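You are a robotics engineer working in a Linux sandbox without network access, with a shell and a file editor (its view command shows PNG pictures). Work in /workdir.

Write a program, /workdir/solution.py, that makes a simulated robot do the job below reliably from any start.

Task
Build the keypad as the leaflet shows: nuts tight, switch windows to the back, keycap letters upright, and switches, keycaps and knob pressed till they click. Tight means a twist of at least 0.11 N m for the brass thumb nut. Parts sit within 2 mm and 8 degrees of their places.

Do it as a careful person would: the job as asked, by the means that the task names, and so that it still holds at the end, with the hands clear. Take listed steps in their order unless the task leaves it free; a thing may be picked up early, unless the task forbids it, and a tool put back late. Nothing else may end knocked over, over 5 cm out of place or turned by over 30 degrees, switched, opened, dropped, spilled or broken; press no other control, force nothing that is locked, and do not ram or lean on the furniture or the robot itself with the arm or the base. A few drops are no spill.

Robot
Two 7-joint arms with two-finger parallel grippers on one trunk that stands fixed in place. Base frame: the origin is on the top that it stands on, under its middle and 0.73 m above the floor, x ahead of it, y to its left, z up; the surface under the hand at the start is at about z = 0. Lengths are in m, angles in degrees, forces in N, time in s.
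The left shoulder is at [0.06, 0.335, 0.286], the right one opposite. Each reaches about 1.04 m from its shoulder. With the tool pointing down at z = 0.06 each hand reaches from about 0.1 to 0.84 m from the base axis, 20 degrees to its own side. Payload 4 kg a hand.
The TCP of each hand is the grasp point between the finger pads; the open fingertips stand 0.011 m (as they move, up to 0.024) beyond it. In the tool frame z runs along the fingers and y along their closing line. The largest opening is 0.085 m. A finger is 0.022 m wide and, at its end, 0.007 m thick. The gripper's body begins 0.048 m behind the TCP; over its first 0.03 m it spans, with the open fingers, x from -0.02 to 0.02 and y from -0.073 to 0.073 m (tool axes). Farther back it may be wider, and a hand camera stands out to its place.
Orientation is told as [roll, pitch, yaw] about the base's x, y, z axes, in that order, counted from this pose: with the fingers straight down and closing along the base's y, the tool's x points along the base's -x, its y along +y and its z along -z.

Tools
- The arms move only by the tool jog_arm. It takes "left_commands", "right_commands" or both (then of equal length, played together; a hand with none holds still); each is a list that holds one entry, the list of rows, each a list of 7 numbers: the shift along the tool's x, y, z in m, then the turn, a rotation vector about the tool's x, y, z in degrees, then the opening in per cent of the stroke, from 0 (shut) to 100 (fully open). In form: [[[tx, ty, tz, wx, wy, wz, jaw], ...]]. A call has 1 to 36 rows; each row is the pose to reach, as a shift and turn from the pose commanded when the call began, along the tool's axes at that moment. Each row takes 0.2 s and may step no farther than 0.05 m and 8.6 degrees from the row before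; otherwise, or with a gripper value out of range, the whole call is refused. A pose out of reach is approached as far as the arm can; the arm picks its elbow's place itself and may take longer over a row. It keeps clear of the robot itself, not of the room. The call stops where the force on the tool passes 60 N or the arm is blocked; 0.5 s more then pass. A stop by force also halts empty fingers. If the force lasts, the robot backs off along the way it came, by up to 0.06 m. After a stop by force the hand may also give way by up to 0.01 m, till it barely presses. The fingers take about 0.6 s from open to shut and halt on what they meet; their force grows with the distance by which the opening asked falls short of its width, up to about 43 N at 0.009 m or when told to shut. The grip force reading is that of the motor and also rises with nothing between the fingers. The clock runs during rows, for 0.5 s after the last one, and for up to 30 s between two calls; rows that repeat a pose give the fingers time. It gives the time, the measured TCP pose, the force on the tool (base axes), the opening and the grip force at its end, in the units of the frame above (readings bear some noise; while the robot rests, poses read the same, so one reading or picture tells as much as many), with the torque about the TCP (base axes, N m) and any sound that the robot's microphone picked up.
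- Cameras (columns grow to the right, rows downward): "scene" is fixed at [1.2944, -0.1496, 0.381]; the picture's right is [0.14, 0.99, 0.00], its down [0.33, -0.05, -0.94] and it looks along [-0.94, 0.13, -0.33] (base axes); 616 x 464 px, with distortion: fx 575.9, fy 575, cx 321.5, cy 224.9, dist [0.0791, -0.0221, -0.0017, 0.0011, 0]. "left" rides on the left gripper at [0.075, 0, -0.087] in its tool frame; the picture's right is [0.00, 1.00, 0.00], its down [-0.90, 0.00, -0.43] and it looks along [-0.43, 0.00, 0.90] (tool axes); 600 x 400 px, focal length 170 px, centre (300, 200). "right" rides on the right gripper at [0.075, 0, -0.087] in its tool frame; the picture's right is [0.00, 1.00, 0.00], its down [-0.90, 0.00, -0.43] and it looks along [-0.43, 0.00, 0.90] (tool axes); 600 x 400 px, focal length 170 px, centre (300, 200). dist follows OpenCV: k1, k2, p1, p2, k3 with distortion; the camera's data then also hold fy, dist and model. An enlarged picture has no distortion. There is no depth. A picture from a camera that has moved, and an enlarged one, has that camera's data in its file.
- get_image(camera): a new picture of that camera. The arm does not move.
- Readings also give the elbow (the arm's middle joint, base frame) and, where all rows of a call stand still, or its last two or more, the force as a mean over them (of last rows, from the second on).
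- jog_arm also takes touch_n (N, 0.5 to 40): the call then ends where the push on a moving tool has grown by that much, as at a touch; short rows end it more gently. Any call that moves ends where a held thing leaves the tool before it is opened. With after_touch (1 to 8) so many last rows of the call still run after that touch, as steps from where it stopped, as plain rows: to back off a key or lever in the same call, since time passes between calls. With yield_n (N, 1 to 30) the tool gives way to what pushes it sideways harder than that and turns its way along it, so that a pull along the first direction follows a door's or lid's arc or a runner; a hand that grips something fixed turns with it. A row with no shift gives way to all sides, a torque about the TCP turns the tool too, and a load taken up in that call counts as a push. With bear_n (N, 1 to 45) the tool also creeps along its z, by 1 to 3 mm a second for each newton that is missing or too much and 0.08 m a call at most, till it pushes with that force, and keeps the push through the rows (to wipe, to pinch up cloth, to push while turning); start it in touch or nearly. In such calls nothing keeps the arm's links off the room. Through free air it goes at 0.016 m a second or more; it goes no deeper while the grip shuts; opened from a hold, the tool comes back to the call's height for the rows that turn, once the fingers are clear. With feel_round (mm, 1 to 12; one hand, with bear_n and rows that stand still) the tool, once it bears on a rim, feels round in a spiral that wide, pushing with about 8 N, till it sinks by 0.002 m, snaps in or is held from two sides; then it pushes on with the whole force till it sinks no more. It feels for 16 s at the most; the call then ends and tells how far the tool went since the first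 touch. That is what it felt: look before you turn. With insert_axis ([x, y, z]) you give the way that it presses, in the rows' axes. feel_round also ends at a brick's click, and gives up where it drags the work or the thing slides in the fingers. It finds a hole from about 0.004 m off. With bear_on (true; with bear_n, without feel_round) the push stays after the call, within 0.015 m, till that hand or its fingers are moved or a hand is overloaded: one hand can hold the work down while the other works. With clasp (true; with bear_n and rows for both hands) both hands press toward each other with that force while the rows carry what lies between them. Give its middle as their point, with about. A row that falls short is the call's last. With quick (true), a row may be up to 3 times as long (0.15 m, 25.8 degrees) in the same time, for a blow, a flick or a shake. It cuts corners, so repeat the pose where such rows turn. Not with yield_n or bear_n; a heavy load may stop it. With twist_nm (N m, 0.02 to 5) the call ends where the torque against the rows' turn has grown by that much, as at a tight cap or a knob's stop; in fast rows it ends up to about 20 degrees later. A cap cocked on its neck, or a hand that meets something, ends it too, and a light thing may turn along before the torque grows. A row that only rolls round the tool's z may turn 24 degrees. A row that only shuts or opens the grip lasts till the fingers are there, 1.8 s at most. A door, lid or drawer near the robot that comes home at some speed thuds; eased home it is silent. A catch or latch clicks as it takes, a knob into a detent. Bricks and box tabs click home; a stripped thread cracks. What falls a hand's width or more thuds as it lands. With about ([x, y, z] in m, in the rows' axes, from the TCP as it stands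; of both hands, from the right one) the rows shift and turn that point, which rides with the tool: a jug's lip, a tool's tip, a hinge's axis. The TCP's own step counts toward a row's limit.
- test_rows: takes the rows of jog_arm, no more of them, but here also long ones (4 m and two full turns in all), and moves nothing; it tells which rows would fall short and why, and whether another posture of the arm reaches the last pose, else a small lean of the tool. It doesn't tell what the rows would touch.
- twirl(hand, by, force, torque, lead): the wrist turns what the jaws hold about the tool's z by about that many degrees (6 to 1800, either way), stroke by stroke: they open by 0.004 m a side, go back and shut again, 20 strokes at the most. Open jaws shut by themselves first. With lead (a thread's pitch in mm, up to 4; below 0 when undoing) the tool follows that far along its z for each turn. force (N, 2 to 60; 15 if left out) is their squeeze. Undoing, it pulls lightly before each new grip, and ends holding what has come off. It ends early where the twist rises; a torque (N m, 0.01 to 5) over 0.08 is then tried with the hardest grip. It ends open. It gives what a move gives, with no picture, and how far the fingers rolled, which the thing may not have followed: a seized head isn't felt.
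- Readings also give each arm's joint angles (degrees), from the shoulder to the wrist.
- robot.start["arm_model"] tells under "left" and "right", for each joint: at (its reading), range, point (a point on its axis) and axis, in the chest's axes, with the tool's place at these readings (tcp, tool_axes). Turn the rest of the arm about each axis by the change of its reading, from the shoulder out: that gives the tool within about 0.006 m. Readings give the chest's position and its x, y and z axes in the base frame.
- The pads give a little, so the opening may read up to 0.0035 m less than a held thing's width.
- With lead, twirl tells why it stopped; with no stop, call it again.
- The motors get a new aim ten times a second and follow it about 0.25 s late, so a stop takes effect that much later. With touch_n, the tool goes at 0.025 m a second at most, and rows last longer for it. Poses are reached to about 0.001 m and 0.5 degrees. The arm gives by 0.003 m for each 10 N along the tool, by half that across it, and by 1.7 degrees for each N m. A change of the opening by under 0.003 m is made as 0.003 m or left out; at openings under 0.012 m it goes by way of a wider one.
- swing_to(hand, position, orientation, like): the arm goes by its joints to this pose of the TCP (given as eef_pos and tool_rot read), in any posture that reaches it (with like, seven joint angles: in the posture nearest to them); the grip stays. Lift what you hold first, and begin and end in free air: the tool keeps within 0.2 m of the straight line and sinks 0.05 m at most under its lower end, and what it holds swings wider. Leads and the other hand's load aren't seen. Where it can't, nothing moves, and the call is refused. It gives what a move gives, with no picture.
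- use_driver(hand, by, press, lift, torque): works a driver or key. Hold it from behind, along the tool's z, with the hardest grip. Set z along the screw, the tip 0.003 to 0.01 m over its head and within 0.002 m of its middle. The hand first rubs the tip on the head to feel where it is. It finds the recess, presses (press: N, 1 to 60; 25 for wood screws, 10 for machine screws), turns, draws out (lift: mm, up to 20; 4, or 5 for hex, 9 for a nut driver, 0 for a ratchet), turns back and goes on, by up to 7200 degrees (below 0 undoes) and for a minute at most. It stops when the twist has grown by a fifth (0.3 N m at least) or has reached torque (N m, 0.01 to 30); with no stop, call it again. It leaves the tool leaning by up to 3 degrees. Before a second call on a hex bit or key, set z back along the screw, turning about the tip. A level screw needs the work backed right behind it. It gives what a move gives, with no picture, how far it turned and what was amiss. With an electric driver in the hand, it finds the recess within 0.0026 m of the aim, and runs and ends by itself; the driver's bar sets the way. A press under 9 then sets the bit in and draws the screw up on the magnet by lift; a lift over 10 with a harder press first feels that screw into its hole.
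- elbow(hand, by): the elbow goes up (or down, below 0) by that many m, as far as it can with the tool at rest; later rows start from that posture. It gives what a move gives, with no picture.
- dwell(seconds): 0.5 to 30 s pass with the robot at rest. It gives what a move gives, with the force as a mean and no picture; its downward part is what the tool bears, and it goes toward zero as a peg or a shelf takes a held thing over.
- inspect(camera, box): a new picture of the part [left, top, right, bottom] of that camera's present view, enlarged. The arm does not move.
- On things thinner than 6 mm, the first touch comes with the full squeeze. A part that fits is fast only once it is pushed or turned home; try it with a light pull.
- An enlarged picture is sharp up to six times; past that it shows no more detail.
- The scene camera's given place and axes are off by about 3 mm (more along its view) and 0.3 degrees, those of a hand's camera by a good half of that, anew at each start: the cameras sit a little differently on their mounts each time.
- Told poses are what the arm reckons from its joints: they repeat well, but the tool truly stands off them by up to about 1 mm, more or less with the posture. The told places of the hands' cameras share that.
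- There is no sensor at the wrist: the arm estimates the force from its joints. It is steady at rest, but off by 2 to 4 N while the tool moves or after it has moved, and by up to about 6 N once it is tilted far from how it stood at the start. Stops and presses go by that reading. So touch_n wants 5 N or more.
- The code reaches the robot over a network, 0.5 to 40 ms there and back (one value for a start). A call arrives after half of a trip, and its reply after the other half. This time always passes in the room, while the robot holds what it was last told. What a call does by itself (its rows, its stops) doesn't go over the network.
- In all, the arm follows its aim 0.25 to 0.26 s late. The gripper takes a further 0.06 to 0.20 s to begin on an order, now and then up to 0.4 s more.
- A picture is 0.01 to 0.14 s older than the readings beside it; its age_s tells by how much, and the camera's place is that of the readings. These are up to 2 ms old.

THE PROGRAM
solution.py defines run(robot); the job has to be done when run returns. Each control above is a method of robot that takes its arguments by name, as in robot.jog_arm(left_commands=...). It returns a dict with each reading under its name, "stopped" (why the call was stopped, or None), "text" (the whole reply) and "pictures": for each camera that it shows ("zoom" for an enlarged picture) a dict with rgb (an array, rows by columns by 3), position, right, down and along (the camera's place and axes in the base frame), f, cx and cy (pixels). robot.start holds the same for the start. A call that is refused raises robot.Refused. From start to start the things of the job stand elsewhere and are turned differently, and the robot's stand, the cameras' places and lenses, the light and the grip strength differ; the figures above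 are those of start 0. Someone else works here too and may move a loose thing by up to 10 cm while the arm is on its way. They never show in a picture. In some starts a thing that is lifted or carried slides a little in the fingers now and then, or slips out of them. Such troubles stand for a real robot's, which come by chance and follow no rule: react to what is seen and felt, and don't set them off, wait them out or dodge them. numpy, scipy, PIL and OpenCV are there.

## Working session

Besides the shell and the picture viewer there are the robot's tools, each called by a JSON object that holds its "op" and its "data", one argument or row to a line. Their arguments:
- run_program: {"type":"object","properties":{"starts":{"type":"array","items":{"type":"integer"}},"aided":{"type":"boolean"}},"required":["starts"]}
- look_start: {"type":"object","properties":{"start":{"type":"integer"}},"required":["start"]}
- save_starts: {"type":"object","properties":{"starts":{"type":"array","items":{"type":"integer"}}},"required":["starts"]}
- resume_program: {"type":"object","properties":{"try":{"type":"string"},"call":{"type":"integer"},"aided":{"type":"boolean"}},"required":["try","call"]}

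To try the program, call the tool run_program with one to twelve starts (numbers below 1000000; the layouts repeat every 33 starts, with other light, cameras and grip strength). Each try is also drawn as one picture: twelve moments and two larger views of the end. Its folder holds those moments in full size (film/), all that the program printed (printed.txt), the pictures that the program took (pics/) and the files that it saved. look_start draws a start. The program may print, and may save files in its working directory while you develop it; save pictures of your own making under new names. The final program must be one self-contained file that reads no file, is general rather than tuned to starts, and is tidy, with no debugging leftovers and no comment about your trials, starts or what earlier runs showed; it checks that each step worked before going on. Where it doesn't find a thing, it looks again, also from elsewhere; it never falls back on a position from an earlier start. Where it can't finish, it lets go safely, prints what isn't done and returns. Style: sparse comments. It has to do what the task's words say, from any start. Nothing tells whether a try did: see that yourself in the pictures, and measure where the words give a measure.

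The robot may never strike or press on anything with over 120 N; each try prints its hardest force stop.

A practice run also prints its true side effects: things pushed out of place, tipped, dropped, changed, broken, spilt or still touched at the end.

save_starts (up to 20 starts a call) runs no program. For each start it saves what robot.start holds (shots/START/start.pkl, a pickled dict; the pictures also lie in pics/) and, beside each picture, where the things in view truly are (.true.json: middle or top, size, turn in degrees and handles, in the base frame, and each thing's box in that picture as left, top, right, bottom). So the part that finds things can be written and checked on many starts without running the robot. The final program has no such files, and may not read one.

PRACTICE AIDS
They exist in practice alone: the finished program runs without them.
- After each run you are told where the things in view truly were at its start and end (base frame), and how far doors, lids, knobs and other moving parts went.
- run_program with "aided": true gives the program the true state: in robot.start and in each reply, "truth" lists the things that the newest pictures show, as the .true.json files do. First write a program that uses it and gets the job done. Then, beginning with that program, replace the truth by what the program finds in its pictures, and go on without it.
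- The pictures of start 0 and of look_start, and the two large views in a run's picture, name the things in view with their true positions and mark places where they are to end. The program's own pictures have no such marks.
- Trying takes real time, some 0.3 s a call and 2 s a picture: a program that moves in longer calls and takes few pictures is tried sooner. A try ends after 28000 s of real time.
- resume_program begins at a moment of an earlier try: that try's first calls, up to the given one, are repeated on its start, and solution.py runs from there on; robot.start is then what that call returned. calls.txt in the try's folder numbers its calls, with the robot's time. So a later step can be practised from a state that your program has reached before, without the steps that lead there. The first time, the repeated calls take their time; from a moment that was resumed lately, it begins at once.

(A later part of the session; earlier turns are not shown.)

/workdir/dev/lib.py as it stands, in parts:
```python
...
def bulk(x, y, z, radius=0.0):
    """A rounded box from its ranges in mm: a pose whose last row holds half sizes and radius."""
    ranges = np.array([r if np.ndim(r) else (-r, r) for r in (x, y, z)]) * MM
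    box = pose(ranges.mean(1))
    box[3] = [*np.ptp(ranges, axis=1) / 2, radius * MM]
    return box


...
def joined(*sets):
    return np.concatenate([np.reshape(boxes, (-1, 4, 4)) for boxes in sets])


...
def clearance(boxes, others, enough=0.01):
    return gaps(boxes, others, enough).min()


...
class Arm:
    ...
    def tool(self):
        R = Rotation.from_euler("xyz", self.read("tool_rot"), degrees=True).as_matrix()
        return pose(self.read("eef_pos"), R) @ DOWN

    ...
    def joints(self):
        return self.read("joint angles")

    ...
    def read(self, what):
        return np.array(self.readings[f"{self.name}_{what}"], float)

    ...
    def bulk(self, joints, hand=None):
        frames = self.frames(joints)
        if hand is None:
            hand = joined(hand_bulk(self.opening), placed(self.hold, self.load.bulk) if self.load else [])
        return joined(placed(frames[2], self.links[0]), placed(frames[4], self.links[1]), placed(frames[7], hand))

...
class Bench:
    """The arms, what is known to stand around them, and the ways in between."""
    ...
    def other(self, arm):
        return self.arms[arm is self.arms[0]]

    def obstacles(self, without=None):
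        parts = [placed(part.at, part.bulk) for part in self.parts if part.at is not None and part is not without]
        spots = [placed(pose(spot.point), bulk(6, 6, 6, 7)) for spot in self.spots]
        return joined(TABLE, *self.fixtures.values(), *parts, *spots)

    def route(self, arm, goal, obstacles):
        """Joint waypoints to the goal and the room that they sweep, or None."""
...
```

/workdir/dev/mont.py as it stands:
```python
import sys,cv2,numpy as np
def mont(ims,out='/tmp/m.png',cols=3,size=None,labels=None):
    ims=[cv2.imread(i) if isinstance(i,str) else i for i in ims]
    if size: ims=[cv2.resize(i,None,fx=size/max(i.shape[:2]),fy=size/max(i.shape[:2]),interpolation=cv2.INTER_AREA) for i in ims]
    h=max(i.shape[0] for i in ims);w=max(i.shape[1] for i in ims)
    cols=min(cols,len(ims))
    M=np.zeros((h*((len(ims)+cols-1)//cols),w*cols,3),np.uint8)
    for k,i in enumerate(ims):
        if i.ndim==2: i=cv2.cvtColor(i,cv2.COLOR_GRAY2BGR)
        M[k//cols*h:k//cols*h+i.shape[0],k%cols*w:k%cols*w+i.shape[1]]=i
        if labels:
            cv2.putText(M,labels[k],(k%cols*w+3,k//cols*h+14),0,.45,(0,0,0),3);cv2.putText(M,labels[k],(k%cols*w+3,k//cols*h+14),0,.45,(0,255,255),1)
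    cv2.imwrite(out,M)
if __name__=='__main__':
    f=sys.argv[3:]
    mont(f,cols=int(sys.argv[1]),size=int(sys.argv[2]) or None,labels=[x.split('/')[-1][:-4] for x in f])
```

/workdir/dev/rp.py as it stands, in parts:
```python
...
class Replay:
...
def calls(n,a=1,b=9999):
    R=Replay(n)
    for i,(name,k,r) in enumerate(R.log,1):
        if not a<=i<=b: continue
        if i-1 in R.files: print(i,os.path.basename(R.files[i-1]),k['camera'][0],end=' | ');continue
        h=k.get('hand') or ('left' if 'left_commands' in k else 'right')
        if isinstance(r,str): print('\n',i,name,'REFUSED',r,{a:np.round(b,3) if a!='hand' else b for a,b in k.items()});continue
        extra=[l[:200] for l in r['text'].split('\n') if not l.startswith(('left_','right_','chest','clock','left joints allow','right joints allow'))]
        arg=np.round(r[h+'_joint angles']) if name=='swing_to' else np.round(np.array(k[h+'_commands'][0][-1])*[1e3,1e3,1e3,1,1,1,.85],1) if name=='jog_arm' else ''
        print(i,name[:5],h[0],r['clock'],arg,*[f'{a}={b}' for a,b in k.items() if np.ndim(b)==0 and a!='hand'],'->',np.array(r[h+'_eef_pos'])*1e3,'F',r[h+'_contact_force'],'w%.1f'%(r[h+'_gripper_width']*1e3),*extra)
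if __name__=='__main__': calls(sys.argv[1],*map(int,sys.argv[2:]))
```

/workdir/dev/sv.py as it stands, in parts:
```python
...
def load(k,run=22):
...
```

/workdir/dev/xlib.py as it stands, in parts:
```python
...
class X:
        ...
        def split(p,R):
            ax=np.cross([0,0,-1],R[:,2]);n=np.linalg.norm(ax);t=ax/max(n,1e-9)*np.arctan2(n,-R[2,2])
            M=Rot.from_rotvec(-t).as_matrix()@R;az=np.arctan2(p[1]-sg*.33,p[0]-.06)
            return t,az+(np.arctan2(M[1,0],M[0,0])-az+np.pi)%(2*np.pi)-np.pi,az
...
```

{"op": "run_program", "data": {
  "starts": [31,32,6,30],
  "aided": true
}}

```text
start 31: the program ran to its end; ended at 541 s after 314 calls; force stops 0; side effects: none; picture: runs/025_start31/film.png
truly, at the start (base frame, m): keypad base middle [0.357, -0.041, 0.016], turned -170.0 degrees; keypad circuit board middle [0.172, 0.272, 0.01], turned 72.0 degrees; switch plate middle [0.392, 0.159, 0.019], turned -94.0 degrees; brass thumb nut middle [0.487, 0.298, 0.006], turned -175.0 degrees; brass thumb nut middle [0.214, -0.048, 0.006], turned -96.0 degrees; yellow key switch middle [0.163, -0.217, 0.009], turned 161.0 degrees; red key switch middle [0.414, -0.422, 0.009], turned -49.0 degrees; green key switch middle [0.287, -0.477, 0.009], turned -108.0 degrees; blue key switch middle [0.145, -0.03, 0.009], turned 50.0 degrees; purple key switch middle [0.375, 0.029, 0.009], turned -77.0 degrees; yellow keycap middle [0.435, -0.178, 0.005], turned 103.0 degrees; red keycap middle [0.413, -0.302, 0.005], turned -47.0 degrees; green keycap middle [0.395, -0.121, 0.005], turned -89.0 degrees; blue keycap middle [0.215, -0.267, 0.005], turned -97.0 degrees; purple keycap middle [0.447, -0.113, 0.005], turned 168.0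 degrees; volume knob middle [0.293, 0.315, 0.008], turned -105.0 degrees
truly, at the end (base frame, m): keypad base middle [0.356, -0.04, 0.016], turned -165.0 degrees; keypad circuit board middle [0.356, -0.04, 0.024], turned -165.0 degrees; switch plate middle [0.356, -0.04, 0.018], turned -165.0 degrees; brass thumb nut middle [0.434, -0.028, 0.027], turned 143.0 degrees; brass thumb nut middle [0.283, -0.069, 0.029], turned 60.0 degrees; yellow key switch middle [0.163, -0.217, 0.009], turned 161.0 degrees; red key switch middle [0.414, -0.422, 0.009], turned -49.0 degrees; green key switch middle [0.287, -0.477, 0.009], turned -108.0 degrees; blue key switch middle [0.145, -0.03, 0.009], turned 50.0 degrees; purple key switch middle [0.375, 0.029, 0.009], turned -77.0 degrees; yellow keycap middle [0.435, -0.178, 0.005], turned 103.0 degrees; red keycap middle [0.413, -0.302, 0.005], turned -47.0 degrees; green keycap middle [0.395, -0.121, 0.005], turned -89.0 degrees; blue keycap middle [0.215, -0.267, 0.005], turned -97.0 degrees; purple keycap middle [0.447, -0.113, 0.005], turned 168.0 degrees; volume knob middle [0.293, 0.315, 0.008], turned -105.0 degrees
  0.4 -0.1] r[ 0.  -0.  -0.1]  
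stroke 0 -0.05 1.0 [435.2 -34.1  48.1]
stroke 1 0.04 0.7 [435.6 -33.8  46.6]
stroke 2 -0.02 0.6 [435.2 -33.8  47.7]
stroke 3 0.03 0.7 [435.4 -33.7  46.8]
stroke 4 0.04 0.8 [434.9 -33.9  46.3]
stroke 5 0.07 -0.3 [435.1 -34.   46.7]
stroke 6 -0.02 0.4 [435.2 -34.1  45.5]
stroke 7 0.04 0.9 [435.7 -33.5  48.3]
stroke 8 -0.01 0.7 [435.5 -33.6  45.9]
stroke 9 0.0 0.8 [435.9 -33.4  45.6]
stroke 10 0.06 1.2 [435.5 -33.5  45.9]
stroke 11 0.08 0.9 [435.6 -33.4  46. ]
stroke 12 0.11 4.6 [437.9 -34.5  44.2]
tight 5 0.04 3.3
tight 7 0.0 3.3
tight 7 0.05 3.7
tight 9 -0.06 2.0
#204 t361 sight_keypad [357.6 -40.5   0.1] y-170 t0 ag0.93 d[ 0.4 -0.9  0.1] r[ 0.  -0.   0.4]  
#207 t367 identify yellow keycap [ 435.2 -177.4    0. ] y103 t0  
#209 t370 identify right nut [213.6 -47.3  -0. ] y-5 t0  
#209 t370 plan right nut l c0.6 lean0 pitch0 tip[0.  0.  1.5]  
#212 t372 review right nut [213.7 -47.6  -0. ] y-4 t0 ag0.89  
#216 t378 check_hold w16.0 ag0.64 d[0.1 0.1 0.1] r[ 0.  -0.4 -0. ]  
#219 t382 check_hold w16.0 ag0.84 d[-1.1 -0.4  0.3] r[-0.1 -0.7 -0. ]  
#220 t382 sight_keypad [357.5 -40.1   0.3] y-170 t0 ag0.84 d[-0.   0.5  0.2] r[0. 0. 0.]  
#222 t383 check_hold w16.0 ag0.75 d[-0.   0.   0.3] r[ 0.  0. -0.]  
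#223   jog err [-0.5  0.3 -1.7] F [-1.95 -1.96 -5.24] None []
#229 t391 sight_keypad [358.  -40.5   0.3] y-170 t0 ag0.88 d[ 0.5 -0.5  0. ] r[-0.  -0.  -0.3]  
stroke 0 0.03 0.8 [282.1 -62.2  48.6]
stroke 1 0.0 0.9 [282.6 -62.6  48.1]
stroke 2 0.04 1.0 [282.5 -62.2  50.5]
stroke 3 0.06 0.3 [278.6 -61.7  52.3]
stroke 4 0.07 0.0 [284.  -62.   47.8]
stroke 5 0.06 -0.1 [282.3 -63.6  47.6]
stroke 6 0.04 0.3 [282.9 -62.7  48.2]
stroke 7 -0.01 0.4 [283.2 -62.3  47.6]
stroke 8 0.0 0.5 [284.7 -60.   48.3]
stroke 9 0.01 0.5 [281.2 -65.   47.4]
stroke 10 -0.01 1.3 [283.3 -60.6  46.6]
stroke 11 0.01 0.7 [282.7 -62.5  48. ]
stroke 12 0.02 0.2 [284.8 -60.4  48.3]
stroke 13 -0.01 1.1 [278.9 -64.   46.6]
stroke 14 0.01 0.1 [285.4 -62.   48.3]
stroke 15 0.03 0.2 [285.8 -61.5  47.6]
tight 5 0.02 1.0
tight 7 0.02 0.7
tight 7 0.01 1.4
tight 9 0.06 0.7
#314 t540 sight_keypad [358.  -40.5   0.3] y-170 t0 ag0.23 d[-0.1  0.6 -0.2] r[0.  0.  0.9] !! the keypad is not where it was 
Traceback (most recent call last):
  File "solution.py", line 1636, in g
    try: r=f(s,*a,**k);return r
           ~^^^^^^^^^^
  File "solution.py", line 1495, in sight_keypad
    raise Trouble("the keypad is not where it was")
<run_path>.Trouble: the keypad is not where it was

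start 32: the program ran to its end; ended at 129 s after 109 calls; force stops 0; side effects: none; picture: runs/025_start32/film.png
truly, at the start (base frame, m): keypad base middle [0.209, 0.087, 0.016], turned 120.0 degrees; keypad circuit board middle [0.154, 0.406, 0.01], turned -90.0 degrees; switch plate middle [0.371, 0.266, 0.019], turned -80.0 degrees; brass thumb nut middle [0.182, 0.216, 0.006], turned 26.0 degrees; yellow key switch middle [0.105, -0.05, 0.009], turned 172.0 degrees; green key switch middle [0.289, -0.44, 0.009], turned -124.0 degrees; blue key switch middle [0.393, -0.098, 0.009], turned 131.0 degrees; purple key switch middle [0.334, -0.133, 0.009], turned 101.0 degrees; yellow keycap middle [0.068, -0.041, 0.005], turned 102.0 degrees; red keycap middle [0.346, -0.093, 0.005], turned -47.0 degrees; green keycap middle [0.412, -0.264, 0.005], turned 174.0 degrees; blue keycap middle [0.188, -0.033, 0.005], turned -18.0 degrees; purple keycap middle [0.121, -0.199, 0.005], turned 72.0 degrees; volume knob middle [0.335, -0.042, 0.008], turned -8.0 degrees; keypad leaflet middle [0.55, 0.008, 0.133], turned -91.0 degrees; board rest middle [0.327, 0.271, 0.008], turned -80.0 degrees
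truly, at the end (base frame, m): keypad base middle [0.209, 0.087, 0.016], turned 120.0 degrees; keypad circuit board middle [0.209, 0.088, 0.024], turned 120.0 degrees; switch plate middle [0.238, 0.13, 0.012], turned 126.0 degrees; brass thumb nut middle [0.182, 0.216, 0.006], turned 26.0 degrees; brass thumb nut middle [0.061, 0.075, 0.006], turned 114.0 degrees; yellow key switch middle [0.105, -0.05, 0.009], turned 172.0 degrees; green key switch middle [0.289, -0.44, 0.009], turned -124.0 degrees; blue key switch middle [0.393, -0.098, 0.009], turned 131.0 degrees; purple key switch middle [0.334, -0.133, 0.009], turned 101.0 degrees; yellow keycap middle [0.068, -0.041, 0.005], turned 102.0 degrees; red keycap middle [0.346, -0.093, 0.005], turned -47.0 degrees; green keycap middle [0.412, -0.264, 0.005], turned 174.0 degrees; blue keycap middle [0.188, -0.033, 0.005], turned -18.0 degrees; purple keycap middle [0.121, -0.199, 0.005], turned 72.0 degrees; volume knob middle [0.335, -0.042, 0.008], turned -8.0 degrees; board rest middle [0.327, 0.271, 0.008], turned -80.0 degrees
#48 t27 survey 15 spots  cpu9
#51 t42 locate base [209.1  87.9   0. ] y120 t0  
#53 t45 locate board [154.6 406.7  -0. ] y-89 t0  
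#53 t45 plan board l c4.6 lean40 pitch40 tip[-40.8   0.    8.1]  
#57 t50 review board [154.1 408.1  -0.1] y-90 t0 ag0.86  
#62 t55 check_hold w12.0 ag0.92 d[-1.2 -0.   1.7] r[ 0.1  0.3 -0.2]  
#65 t59 check_hold w12.0 ag0.94 d[ 0.  -0.1  0.1] r[ 0.2  0.  -0.1]  
#68 t66 put_aside   
#71 t70 locate board [350.7  75.7   0. ] y-120 t0  
#71 t70 plan board r c1.1 lean0 pitch0 tip[-46.    0.    2.6]  
#75 t76 review board [350.7  75.5  -0. ] y-120 t0 ag0.95  
#80 t81 check_hold w12.0 ag0.91 d[-0.4 -0.1 -0. ] r[ 0.1 -0.1 -0.2]  
#83 t89 check_hold w12.0 ag0.87 d[-0.4 -0.  -0.2] r[-0.  -0.1  0. ]  
#89 t92 sight_keypad [209.6  87.5   0.6] y120 t0 ag0.99 d[ 0.5 -0.5  0.5] r[-0.  -0.  -0.1]  
#92 t93 check_hold w12.0 ag0.88 d[ 0.  -0.1 -0.2] r[-0.  -0.  -0.1]  
#93   jog err [-0.3  0.  -2.1] F [ 0.95  0.19 -4.29] None []
#98 t103 locate plate [371.4 266.7  16. ] y-79 t0  
#98 t103 plan plate r c1.5 lean0 pitch0 tip[0. 0. 1.]  
#103 t116 review plate [370.9 266.5  16.1] y-80 t0 ag1.00  
#108 t122 check_hold w52.1 ag0.87 d[ 0.  -0.4 -0.2] r[ 0.   0.4 -0.1]  
TROUBLE the right arm did not get through
Traceback (most recent call last):
  File "solution.py", line 1101, in drive
    arm.swing(joints, T if k == len(waypoints) else None)
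    ~~~~~~~~~^^^^^^^^^^^^^^^^^^^^^^^^^^^^^^^^^^^^^^^^^^^^
  File "solution.py", line 987, in swing
    raise Trouble(f"the {self.name} arm did not get through")
<run_path>.Trouble: the right arm did not get through

start 6: the program ran to its end; ended at 259 s after 179 calls; force stops 0; side effects: kp nut is still touched; picture: runs/025_start6/film.png
truly, at the start (base frame, m): keypad base middle [0.24, 0.149, 0.016], turned 165.0 degrees; keypad circuit board middle [0.284, 0.342, 0.01], turned -82.0 degrees; switch plate middle [0.428, 0.339, 0.019], turned -81.0 degrees; brass thumb nut middle [0.089, 0.187, 0.006], turned 84.0 degrees; brass thumb nut middle [0.428, 0.148, 0.006], turned -151.0 degrees; yellow key switch middle [0.452, 0.036, 0.009], turned -29.0 degrees; red key switch middle [0.184, -0.312, 0.009], turned 8.0 degrees; green key switch middle [0.316, 0.028, 0.009], turned 62.0 degrees; blue key switch middle [0.442, -0.219, 0.009], turned -8.0 degrees; purple key switch middle [0.425, 0.09, 0.009], turned 95.0 degrees; yellow keycap middle [0.106, 0.04, 0.005], turned -169.0 degrees; red keycap middle [0.453, -0.068, 0.005], turned 86.0 degrees; green keycap middle [0.151, 0.034, 0.005], turned 40.0 degrees; blue keycap middle [0.137, -0.105, 0.005], turned -20.0 degrees; purple keycap middle [0.226, -0.09, 0.005], turned 145.0 degrees; volume knob middle [0.103, 0.233, 0.008], turned 82.0 degrees
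truly, at the end (base frame, m): keypad base middle [0.239, 0.15, 0.016], turned 165.0 degrees; keypad circuit board middle [0.239, 0.15, 0.024], turned 165.0 degrees; switch plate middle [0.239, 0.15, 0.018], turned 165.0 degrees; brass thumb nut middle [0.312, 0.121, 0.031], turned 31.0 degrees; brass thumb nut middle [0.454, 0.101, 0.052], turned -151.0 degrees; yellow key switch middle [0.452, 0.036, 0.009], turned -29.0 degrees; red key switch middle [0.184, -0.312, 0.009], turned 8.0 degrees; green key switch middle [0.316, 0.028, 0.009], turned 62.0 degrees; blue key switch middle [0.442, -0.219, 0.009], turned -8.0 degrees; purple key switch middle [0.425, 0.09, 0.009], turned 95.0 degrees; yellow keycap middle [0.106, 0.04, 0.005], turned -169.0 degrees; red keycap middle [0.453, -0.068, 0.005], turned 86.0 degrees; green keycap middle [0.151, 0.034, 0.005], turned 40.0 degrees; blue keycap middle [0.137, -0.105, 0.005], turned -20.0 degrees; purple keycap middle [0.226, -0.09, 0.005], turned 145.0 degrees; volume knob middle [0.103, 0.233, 0.008], turned 82.0 degrees
74 t86 check_hold w12.0 ag0.97 d[-0.3  0.  -0.1] r[-0.  -0.3  0. ]  
#75   jog err [ 0.7 -0.3 -2.4] F [ 0.52  2.75 -7.03] None []
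#80 t95 locate plate [428.2 337.5  16. ] y-81 t0  
#80 t95 plan plate r c3.9 lean0 pitch0 tip[60.  0.  1.]  
#85 t107 review plate [427.8 339.5  17.6] y-81 t0 ag0.76  
#90 t113 check_hold w52.1 ag0.85 d[0.4 0.3 0. ] r[ 0.  -0.1  0.2]  
#93 t120 check_hold w52.1 ag0.89 d[-0.   0.1  0.1] r[ 0.1  0.1 -0. ]  
#99 t124 sight_keypad [239.7 150.    0.8] y165 t0 ag0.91 d[ 0.5 -0.   0.4] r[-0.  0.  0.]  
#102 t125 check_hold w52.1 ag0.93 d[ 0.1 -0.1  0.4] r[-0.   0.2 -0.2]  
#103   jog err [ 0.  -0.5 -2.2] F [-0.03  1.05 -3.9 ] None []
#109 t148 identify left nut [ 89. 188.  -0.] y-8 t0  
#109 t148 plan left nut r c0.9 lean0 pitch0 tip[0.  0.  1.5]  
#112 t151 review left nut [ 89.  188.1  -0. ] y-9 t0 ag0.87  
#116 t157 check_hold w15.1 ag0.90 d[-0.8 -0.1  0.2] r[-0.  -1.7 -0. ]  
#118 t159 check_hold w15.1 ag0.90 d[-0.3  0.1  0.3] r[ 0.  -0.1 -0. ]  
#119 t159 sight_keypad [239.7 150.5   1. ] y165 t0 ag0.97 d[0.  0.4 0.3] r[ 0.  -0.  -0.3]  
#121 t160 check_hold w15.1 ag0.95 d[-0.2 -0.   0.1] r[ 0. -0.  0.]  
#122   jog err [-0.1 -0.5 -1. ] F [ 0.03 -1.41 -4.8 ] None []
#128 t172 sight_keypad [238.9 151.1   1.1] y164 t0 ag0.80 d[-0.8  0.6  0. ] r[ 0.  -0.  -0.6]  
stroke 0 0.0 0.8 [312.  122.   51.9]
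stroke 1 0.1 2.2 [311.5 122.4  47.6]
tight 5 0.0 -0.1
tight 7 -0.04 -0.1
tight 7 0.04 -0.1
tight 9 0.03 0.0
#157 t217 sight_keypad [239.1 150.    0.7] y165 t0 ag0.69 d[ 0.2 -1.  -0.3] r[ 0.  -0.   0.5]  
#161 t233 identify yellow keycap [105.4  40.5  -0. ] y-169 t0  
#163 t236 identify right nut [427.3 149.3   0. ] y-8 t0  
#163 t236 plan right nut r c0.6 lean0 pitch0 tip[0.  0.  1.5]  
#166 t239 review right nut None ag0.18 !! the right nut is not where it should be 
TROUBLE the right nut is not where it should be
#168 t241 identify yellow switch [451.9  36.6   0. ] y-29 t0  
#172 t245 identify right nut [453.7 102.    0. ] y-6 t0  
#172 t245 plan right nut r c1.3 lean0 pitch0 tip[-2.5  0.   1.5]  
#175 t253 review right nut [453.7 101.9  -0. ] y-6 t0 ag0.87  
#179 t259 check_hold w15.5 ag0.94 d[-0.7 -0.   0.3] r[ 0.  -0.8 -0. ]  
TROUBLE the left arm can't make way
Traceback (most recent call last):
  File "solution.py", line 1111, in travel
    self.park(other, room)
    ~~~~~~~~~^^^^^^^^^^^^^
  File "solution.py", line 1097, in park
    raise Trouble(f"the {arm.name} arm can't make way")
<run_path>.Trouble: the left arm can't make way

start 30: the program ran to its end; ended at 280 s after 213 calls; force stops 0; side effects: kp switch a is still touched; picture: runs/025_start30/film.png
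truly, at the start (base frame, m): keypad base middle [0.428, 0.152, 0.016], turned -8.0 degrees; keypad circuit board middle [0.714, 0.15, 0.01], turned 96.0 degrees; switch plate middle [0.788, -0.099, 0.019], turned -179.0 degrees; brass thumb nut middle [0.618, 0.148, 0.006], turned -142.0 degrees; brass thumb nut middle [0.544, -0.008, 0.006], turned -99.0 degrees; yellow key switch middle [0.571, -0.119, 0.009], turned -166.0 degrees; green key switch middle [0.363, -0.128, 0.009], turned 36.0 degrees; blue key switch middle [0.159, 0.112, 0.009], turned -25.0 degrees; purple key switch middle [0.604, 0.029, 0.009], turned 68.0 degrees; yellow keycap middle [0.218, -0.019, 0.019], turned -44.0 degrees; red keycap middle [0.239, -0.116, 0.005], turned -172.0 degrees; green keycap middle [0.196, 0.013, 0.019], turned -168.0 degrees; blue keycap middle [0.1, 0.067, 0.005], turned 44.0 degrees; purple keycap middle [0.416, -0.105, 0.005], turned 22.0 degrees; volume knob middle [0.621, -0.116, 0.008], turned -167.0 degrees; keypad leaflet middle [0.477, -0.299, 0.133], turned 180.0 degrees
truly, at the end (base frame, m): keypad base middle [0.43, 0.152, 0.016], turned -8.0 degrees; keypad circuit board middle [0.43, 0.151, 0.024], turned -8.0 degrees; switch plate middle [0.43, 0.151, 0.018], turned -8.0 degrees; brass thumb nut middle [0.354, 0.171, 0.031], turned 6.0 degrees; brass thumb nut middle [0.508, 0.149, 0.031], turned 43.0 degrees; yellow key switch middle [0.571, -0.119, 0.009], turned -166.0 degrees; green key switch middle [0.364, -0.128, 0.054], turned 36.0 degrees; blue key switch middle [0.159, 0.112, 0.009], turned -25.0 degrees; purple key switch middle [0.604, 0.029, 0.009], turned 68.0 degrees; yellow keycap middle [0.218, -0.019, 0.019], turned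 -44.0 degrees; red keycap middle [0.239, -0.116, 0.005], turned -172.0 degrees; green keycap middle [0.196, 0.013, 0.019], turned -168.0 degrees; blue keycap middle [0.1, 0.067, 0.005], turned 44.0 degrees; purple keycap middle [0.416, -0.105, 0.005], turned 22.0 degrees; volume knob middle [0.621, -0.116, 0.008], turned -167.0 degrees; black parts block middle [0.255, -0.023, 0.007], turned -173.0 degrees
 r[0.  0.1 0.1]  
#104   jog err [ 0.1  0.2 -2.7] F [ 2.77 -2.31 -4.02] None []
#110 t121 identify left nut [617.9 147.5  -0. ] y5 t0  
#110 t121 plan left nut l c1.0 lean0 pitch0 tip[0.  0.  1.5]  
#113 t124 review left nut [617.9 147.7  -0. ] y6 t0 ag0.76  
#117 t130 check_hold w15.6 ag0.82 d[ 0.4 -0.1  0.1] r[-0.1  1.2 -0. ]  
#119 t133 check_hold w15.6 ag0.71 d[-0.2  0.2  0. ] r[ 0.1  0.3 -0. ]  
#120 t133 sight_keypad [428.  151.2  -0. ] y-8 t0 ag0.97 d[-0.4 -0.2  0. ] r[-0.  -0.   0.3]  
#122 t134 check_hold w15.6 ag0.86 d[ 0.1 -0.2 -0. ] r[-0.1  0.1 -0. ]  
#123   jog err [-0.2 -0.3 -2.8] F [-0.38  0.86 -6.9 ] None []
#129 t143 sight_keypad [428.3 151.7   0.1] y-8 t0 ag0.87 d[0.4 0.5 0.2] r[-0.  -0.  -0.1]  
stroke 0 0.05 3.5 [352.3 171.1  49.3]
tight 5 -0.04 2.2
tight 7 -0.06 1.2
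tight 7 0.04 1.8
tight 9 -0.06 0.4
#154 t187 sight_keypad [428.6 151.1  -0.3] y-8 t0 ag0.90 d[ 0.3 -0.6 -0.4] r[ 0.   0.  -0.2]  
#156 t190 identify right nut [543.9  -8.7  -0. ] y-6 t0  
#156 t190 plan right nut r c0.6 lean0 pitch0 tip[0.  0.  1.5]  
#159 t194 review right nut [543.8  -8.6  -0. ] y-7 t0 ag0.89  
#163 t199 check_hold w15.2 ag0.81 d[0.1 0.2 0.1] r[0.1 0.7 0. ]  
#166 t205 check_hold w15.2 ag0.81 d[-0.2  0.1 -0.1] r[0. 0. 0.]  
#167 t205 sight_keypad [429.6 151.9   0.1] y-8 t0 ag0.95 d[1.  0.8 0.4] r[-0.  -0.  -0.1]  
#169 t206 check_hold w15.2 ag0.80 d[-0.1  0.2 -0. ] r[ 0.1 -0.   0. ]  
#170   jog err [ 0.1  0.2 -2.6] F [-1.57 -2.96 -3.78] None []
#176 t215 sight_keypad [429.5 151.9   0.2] y-8 t0 ag0.96 d[-0.1  0.1  0.1] r[-0.  -0.  -0.1]  
stroke 0 0.13 0.6 [508.2 148.4  46.6]
tight 5 0.23 3.5
tight 7 -0.04 2.5
tight 7 0.14 2.6
tight 9 0.01 -0.2
#201 t258 sight_keypad [430.  151.5  -0. ] y-8 t0 ag0.79 d[ 0.5 -0.4 -0.2] r[ 0.  -0.   0.2]  
#203 t262 identify green keycap [196.8  13.2  14. ] y-168 t0  
#205 t265 identify green switch [ 363.7 -127.8   -0. ] y36 t0  
#205 t265 plan green switch l c1.5 lean0 pitch0 tip[0. 0. 8.]  
#209 t274 review green switch [ 363.6 -128.7   -0. ] y36 t0 ag0.81  
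#213 t280 check_hold w13.6 ag0.46 d[-0.2 -0.1 -0. ] r[-0.  -0.2 -0. ] !! the green switch sits badly in the fingers 
TROUBLE the green switch sits badly in the fingers
Traceback (most recent call last):
  File "solution.py", line 1636, in g
    try: r=f(s,*a,**k);return r
           ~^^^^^^^^^^
  File "solution.py", line 1437, in check_hold
    raise Trouble(f"the {part.name} sits badly in the fingers")
<run_path>.Trouble: the green switch sits badly in the fingers
```

```bash
cd /workdir/dev; python3 - <<'P'
s=open('rp.py').read()
s=s.replace("'w%.1f'%(r[h+'_gripper_width']*1e3),*extra)","'T',r[h+'_ft_torque'][2],'w%.1f'%(r[h+'_gripper_width']*1e3),*[e[:90] for e in extra])").replace("[1e3,1e3,1e3,1,1,1,.85],1) if","[1e3,1e3,1e3,1,1,1,.85],1)[[0,1,2,5,6]].tolist() if")
open('rp.py','w').write(s)
s=open('rec.py').read()
s+='''import builtins,os
LOG=None if os.getcwd().endswith('dev') else open('log.txt','w',buffering=1)
def print(*a,**k): builtins.print(*a,file=LOG,**k)
'''
open('rec.py','w').write(s)
P
python3 rp.py 25_30 177 200; python3 rp.py 25_31 176 201;  python3 rp.py 25_32 104 109; ls ../runs/025_start32/ | head -30 | tr '\n' ' '
```

```text
177 jog_a r 217.5 [0.3, 1.0, 44.5, -59.8, 24.2] -> [507.8 148.8  51.5] F [-0.3, -0.8, 0.2] T -0.14 w24.4
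178 jog_a r 220.1 [0.0, 0.0, 0.0, -90.0, 24.2] -> [508.5 148.8  51. ] F [-1.4, -1.0, -0.2] T -0.01 w24.4 right hand out of reach, approached as far as the arm can: row 5 (row 5: joint 7 at its en
179 jog_a r 221.4 [0.0, 0.0, 0.0, 0.0, 11.2] -> [508.3 149.   51.2] F [-1.7, -0.8, -0.5] T 0.0 w15.2
180 jog_a r 226.6 [0.0, 0.0, 0.0, 180.0, 11.2] bear_n=8 -> [507.8 147.9  50.4] F [-3.0, -2.7, 7.1] T -0.03 w15.2
181 jog_a r 227.8 [-0.0, 0.0, -2.4, 0.0, 24.2] -> [508.2 148.4  46.6] F [-0.8, -0.4, -0.9] T -0.16 w24.8
182 jog_a r 234.1 [0.1, -0.4, -4.7, 170.9, 24.2] -> [508.1 148.7  52.1] F [0.2, -0.7, 0.1] T 0.04 w24.8
183 jog_a r 235.3 [0.0, 0.0, 0.0, 0.0, 11.2] -> [508.1 148.8  52.1] F [0.1, -0.7, 0.2] T 0.06 w15.6
184 jog_a r 237.2 [0.0, 0.0, 0.0, 20.0, 11.2] bear_n=12 -> [508.7 149.8  48.6] F [-1.0, -1.1, 8.3] T 0.02 w15.2
185 jog_a r 238.4 [-0.0, -0.0, -3.6, 0.0, 24.2] -> [507.  148.7  44.6] F [-0.8, 0.1, 0.5] T -0.21 w24.8
186 jog_a r 239.7 [-0.3, -0.7, -6.7, -20.1, 24.2] -> [508.5 148.3  51.2] F [-0.4, -0.8, -0.3] T -0.22 w24.8
187 jog_a r 241.4 [0.0, 0.0, 0.0, 0.0, 9.2] -> [508.4 148.3  51. ] F [-0.1, -0.7, -0.3] T -0.24 w16.0
188 jog_a r 243.3 [0.0, 0.0, 0.0, 20.0, 9.2] bear_n=12 -> [508.7 149.   48.7] F [-4.5, -5.8, 11.8] T -0.05 w16.0
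189 jog_a r 244.5 [-0.0, -0.0, -3.6, 0.0, 24.2] -> [508.8 148.1  44.4] F [-0.4, -0.7, 1.4] T -0.01 w24.0
190 jog_a r 245.8 [0.0, 1.1, -6.9, -19.7, 24.2] -> [507.9 148.7  51.6] F [0.2, -0.8, -0.2] T -0.16 w24.0
191 jog_a r 247.2 [0.0, 0.0, 0.0, 0.0, 9.2] -> [508.1 148.7  51.3] F [0.9, -0.6, -0.1] T -0.13 w15.2
192 jog_a r 249.1 [0.0, 0.0, 0.0, 20.0, 9.2] bear_n=12 -> [508.4 149.3  49. ] F [-2.2, -3.8, 10.2] T 0.0 w15.2
193 jog_a r 250.2 [-0.0, -0.0, -3.6, 0.0, 24.2] -> [507.2 149.   44.6] F [-0.5, -0.7, -0.3] T -0.14 w24.4
194 jog_a r 251.6 [0.1, -0.7, -6.7, -20.0, 24.2] -> [507.8 148.8  51.4] F [-0.9, 0.0, -0.2] T -0.21 w24.4
195 jog_a r 252.7 [0.0, 0.0, 0.0, 0.0, 7.2] -> [508.1 148.6  51.7] F [-1.0, -0.2, 0.3] T -0.25 w16.0
196 jog_a r 254.7 [0.0, 0.0, 0.0, 20.0, 7.2] bear_n=12 -> [508.1 148.6  51.6] F [-4.2, -3.0, 11.1] T -0.14 w16.0
197 jog_a r 255.8 [-0.0, -0.0, -3.6, 0.0, 24.2] -> [508.1 148.8  47.6] F [-0.8, -0.4, 0.3] T -0.15 w24.8
198 jog_a r 257.2 [0.3, 0.2, -3.7, -20.0, 24.2] -> [507.2 148.5  51.7] F [-1.4, 0.3, 0.0] T -0.28 w24.8
199 jog_a r 258.3 [0.0, -0.0, -45.0, 0.0, 24.2] -> [507.8 148.3  96.1] F [-1.1, -0.1, -0.2] T -0.27 w24.8
200 230_zoom.png r | 176 jog_a l 301.3 [-0.0, -0.0, -2.4, 0.0, 24.2] -> [435.5 -33.5  45.9] F [-0.1, -0.2, 0.5] T 0.1 w24.8
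177 jog_a l 307.8 [0.0, 0.0, -3.2, -180.0, 24.2] -> [435.8 -33.7  48.9] F [0.0, 0.3, -0.5] T -0.04 w24.8
178 jog_a l 309.1 [0.0, 0.0, 0.0, 0.0, 11.2] -> [435.9 -33.5  49. ] F [0.1, -0.1, -0.4] T -0.03 w15.1
179 jog_a l 314.3 [0.0, 0.0, 0.0, 180.0, 11.2] bear_n=8 -> [436.3 -34.4  48. ] F [-0.5, 1.2, 7.4] T 0.22 w15.1
180 jog_a l 315.4 [-0.0, -0.0, -2.4, 0.0, 24.2] -> [435.6 -33.4  46. ] F [0.2, 0.6, 0.4] T 0.14 w24.8
181 jog_a l 321.9 [0.0, 0.0, -3.1, -180.0, 24.2] -> [435.3 -34.   49.4] F [0.2, 0.4, -0.2] T 0.06 w24.8
182 jog_a l 323.2 [0.0, 0.0, 0.0, 0.0, 11.2] -> [435.5 -33.9  49.3] F [0.0, 0.4, 0.3] T 0.06 w15.1
183 jog_a l 328.3 [0.0, 0.0, 0.0, 180.0, 11.2] bear_n=8 -> [436.9 -35.7  44.8] F [-0.6, -0.2, 8.3] T 0.16 w15.7
184 jog_a l 329.4 [-0.0, -0.0, -2.4, 0.0, 24.2] -> [437.9 -34.5  44.2] F [1.2, 0.0, 4.5] T 0.05 w24.8
185 jog_a l 335.9 [0.0, 0.0, -6.3, -180.0, 24.2] -> [435.6 -33.8  48.2] F [-0.4, 0.3, 0.2] T 0.18 w24.8
186 jog_a l 337.7 [0.0, 0.0, 0.0, 0.0, 11.2] -> [435.5 -33.8  48.1] F [-0.5, 0.4, 0.6] T 0.17 w15.7
187 jog_a l 339.6 [0.0, 0.0, 0.0, 20.0, 11.2] bear_n=12 -> [436.2 -35.1  44.9] F [-1.7, 1.2, 12.0] T 0.16 w15.7
188 jog_a l 340.7 [-0.0, 0.0, -3.6, 0.0, 24.2] -> [436.2 -35.2  44.6] F [1.5, -1.5, 3.8] T 0.12 w24.8
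189 jog_a l 342.0 [0.0, -0.2, -6.2, -20.1, 24.2] -> [435.  -34.   48.2] F [-0.8, 0.3, -0.6] T 0.06 w24.8
190 jog_a l 343.8 [0.0, 0.0, 0.0, 0.0, 9.2] -> [435.3 -34.1  48.4] F [-0.4, 0.1, -0.2] T 0.04 w15.7
191 jog_a l 345.7 [0.0, 0.0, 0.0, 20.0, 9.2] bear_n=12 -> [436.  -35.5  44.9] F [-2.2, 2.0, 12.3] T 0.09 w15.7
192 jog_a l 346.8 [-0.0, 0.0, -3.6, 0.0, 24.2] -> [436.1 -34.2  44.3] F [-0.2, 1.2, 4.2] T 0.09 w24.8
193 jog_a l 348.1 [0.0, 0.4, -6.2, -20.1, 24.2] -> [436.2 -33.7  48.7] F [0.2, -0.5, -0.6] T 0.11 w24.8
194 jog_a l 349.7 [0.0, 0.0, 0.0, 0.0, 9.2] -> [435.8 -33.8  48.4] F [-0.1, -0.6, -0.5] T 0.17 w15.7
195 jog_a l 351.8 [0.0, 0.0, 0.0, 20.0, 9.2] bear_n=12 -> [436.4 -35.1  45. ] F [-0.7, 0.2, 11.1] T 0.04 w15.7
196 jog_a l 352.9 [0.0, -0.0, -3.6, 0.0, 24.2] -> [437.1 -34.   44.4] F [0.6, -0.1, 4.4] T -0.01 w24.8
197 jog_a l 354.2 [0.1, -0.4, -6.1, -19.7, 24.2] -> [435.6 -33.5  48.5] F [0.7, -0.1, -0.3] T 0.14 w24.8
198 jog_a l 355.3 [0.0, 0.0, 0.0, 0.0, 7.2] -> [435.5 -33.7  48.6] F [0.7, 0.1, 0.0] T 0.2 w15.7
199 jog_a l 357.2 [0.0, 0.0, 0.0, 20.0, 7.2] bear_n=12 -> [436.2 -34.7  46.5] F [-2.0, 1.8, 11.8] T 0.06 w15.7
200 jog_a l 358.3 [0.0, 0.0, -3.6, 0.0, 24.2] -> [435.4 -33.8  44.5] F [-1.3, 0.4, 1.2] T 0.12 w24.8
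201 jog_a l 359.7 [-0.0, -0.0, -4.6, -20.0, 24.2] -> [435.4 -33.8  48.8] F [-0.3, 1.2, 0.2] T 0.05 w24.8
104 jog_a r 118.7 [-0.1, -0.5, 50.0, 0.1, 60.0] touch_n=12 -> [370.4 266.4  37.5] F [0.9, 1.1, -1.3] T 0.04 w60.0
105 jog_a r 120.0 [0.0, 0.0, 0.0, 0.0, 40.0] -> [370.6 266.6  37.7] F [0.5, 1.1, -1.4] T 0.02 w52.1
106 jog_a r 121.7 [0.0, -0.0, -45.0, 0.0, 40.0] -> [370.8 266.6  83.2] F [-0.3, 0.9, -1.0] T -0.09 w52.1
107 122_zoom.png r | 108 123_zoom.png r | 109 swing r 129.3 [  70.   38.    2.   99.   -2.   44. -110.] -> [226.2 115.1  83.4] F [1.4, -0.6, -1.3] T -0.2 w40.1 stopped (right hand): the held thing left the tool; the commanded pose is now the measured
calls.txt film film.png o103.jpg o108.jpg o51.jpg o53.jpg o57.jpg o62.jpg o65.jpg o71.jpg o75.jpg o80.jpg o83.jpg o89.jpg o92.jpg o98.jpg pics printed.txt rec.pkl solution.py 
```

```bash
cd /workdir/runs; grep -c twirl */calls.txt | grep -v ':0' | tr '\n' ' '; cd ../dev; python3 - <<'P'
from rp import *
for n in range(9,21):
    try: R=Replay(n)
    except Exception as e: continue
    for i,(name,k,r) in enumerate(R.log):
        if name=='twirl' and not isinstance(r,str):
            h=k['hand'];print(n,i+1,k,r['clock'],np.array(r[h+'_eef_pos'])*1e3,r[h+'_tool_rot'],[l[:330] for l in r['text'].split('\n') if not l.startswith(('left_','right_','chest','clock','left joints allow','right joints allow'))])
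P
```

```text
014_start31/calls.txt:3 015_start31/calls.txt:2 016_start31/calls.txt:2 017_start31/calls.txt:2 018_start31/calls.txt:2 019_start31/calls.txt:3 020_start31/calls.txt:3 14 124 {'hand': 'right', 'by': 1800, 'lead': 0.8, 'torque': 0.15} 159.0 [280.3 -62.7  50.8] [-0.9, -0.2, 4.8] ['fingers rolled: 830.0', 'strokes: 6']
14 128 {'hand': 'right', 'by': 1800, 'lead': 0.8, 'torque': 0.15} 228.5 [278.7 -62.4  49.8] [-0.1, 0.6, 4.6] ['fingers rolled: 900.0', 'strokes: 6']
14 132 {'hand': 'right', 'by': 1800, 'lead': 0.8, 'torque': 0.15} 277.7 [277.8 -62.8  49.6] [0.9, -0.5, 160.5] ['fingers rolled: 425.0', 'strokes: 5', 'stopped: the twist at the wrist rose to the torque asked for']
```

```bash
cd /workdir/dev; python3 rp.py 24_23 55 57; rm -f /tmp/m.png; python3 mont.py 4 400 ../runs/025_start30/o{209,213,119}.jpg ../runs/025_start31/o216.jpg; cat > /tmp/p.py <<'P'
from rp import *
g={};exec(compile(open('/workdir/runs/025_start6/solution.py').read(),'s','exec'),g);g['OUT']='/tmp/o/x';g['Rec'].save=lambda s:0;g['print']=lambda *a,**k:0
park=g['Bench'].park
def p2(self,arm,room):
    try: return park(self,arm,room)
    except g['Trouble']:
        pickle.dump((self.fixtures,self.obstacles(),dict(arm.readings),arm.name,room),open('/tmp/park.pkl','wb'));raise
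g['Bench'].park=p2
g['run'](Replay('25_6'))
P
python3 - < /tmp/p.py >/dev/null; python3 - <<'P'
from rp import *
from lib import *
B=Bench(Replay('25_6'));fx,ob,rd,name,room=pickle.load(open('/tmp/park.pkl','rb'));B.arms[0].readings.update(rd);arm=B.arms[name=='right'];o=B.other(arm)
print(name,arm.joints,arm.tool[:3,3],o.joints,o.tool[:3,3],clearance(arm.bulk(arm.joints),o.bulk(o.joints),.2),fx['wall'][0,:3,3],fx['leaflet'][0,:3,3])
ob=joined(ob,o.bulk(o.joints))
for (lean, elbow, wrist), bearing in itertools.product(((8, 98, 74), (0, 85, 60), (-20, 100, 50), (28, 45, 102)), (-25, 0, -60, -90, 25)):
    j=np.array([bearing, lean, 0, elbow, 0, wrist, np.clip(arm.joints[6], -90, 90)])
    print(j[:2],'%.3f %.3f'%(clearance(arm.bulk(j),room,.1),clearance(arm.bulk(j),ob,.05)),bool(B.route(arm,j,ob)),end=' | ')
P
```

```text
55 jog_a r 42.7 [0.8, -0.1, 50.0, 0.0, 64.0] touch_n=12 -> [ 760.3 -189.2   21.7] F [0.5, -0.1, 1.0] T 0.04 w63.9
56 jog_a r 44.0 [0.0, 0.0, 0.0, 0.0, 44.0] -> [ 759.9 -189.1   22.5] F [-1.1, -0.4, 0.8] T -0.15 w55.9
57 jog_a r 45.8 [0.0, -0.0, -45.0, 0.0, 44.0] -> [ 760.3 -189.4   67.9] F [-0.1, -0.2, -3.5] T -0.19 w55.9
left [  80.4   19.5   -0.1  131.5    0.1   28.8 -110.4] [0.11 0.04 0.1 ] [47.3 50.4 -0.4 73.1  0.3 56.5 -8.9] [0.46 0.1  0.07] 0.12371913725539233 [0.97 0.   1.  ] [0.65 0.07 0.09]
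[-25.   8.] 0.082 0.042 False | [0. 8.] 0.067 0.042 False | [-60.   8.] 0.092 0.042 False | [-90.   8.] 0.084 0.042 False | [25.  8.] -0.070 -0.036 False | [-25.   0.] 0.069 0.042 False | [0. 0.] 0.074 0.042 False | [-60.   0.] 0.081 0.042 False | [-90.   0.] 0.064 0.042 False | [25.  0.] 0.010 0.010 False | [-25. -20.] 0.086 0.042 False | [  0. -20.] 0.100 0.042 False | [-60. -20.] 0.064 0.042 False | [-90. -20.] 0.029 0.042 False | [ 25. -20.] 0.044 0.042 False | [-25.  28.] 0.085 0.042 False | [ 0. 28.] 0.045 0.042 False | [-60.  28.] 0.100 0.042 False | [-90.  28.] 0.100 0.042 False | [25. 28.] -0.000 -0.000 False | 
```

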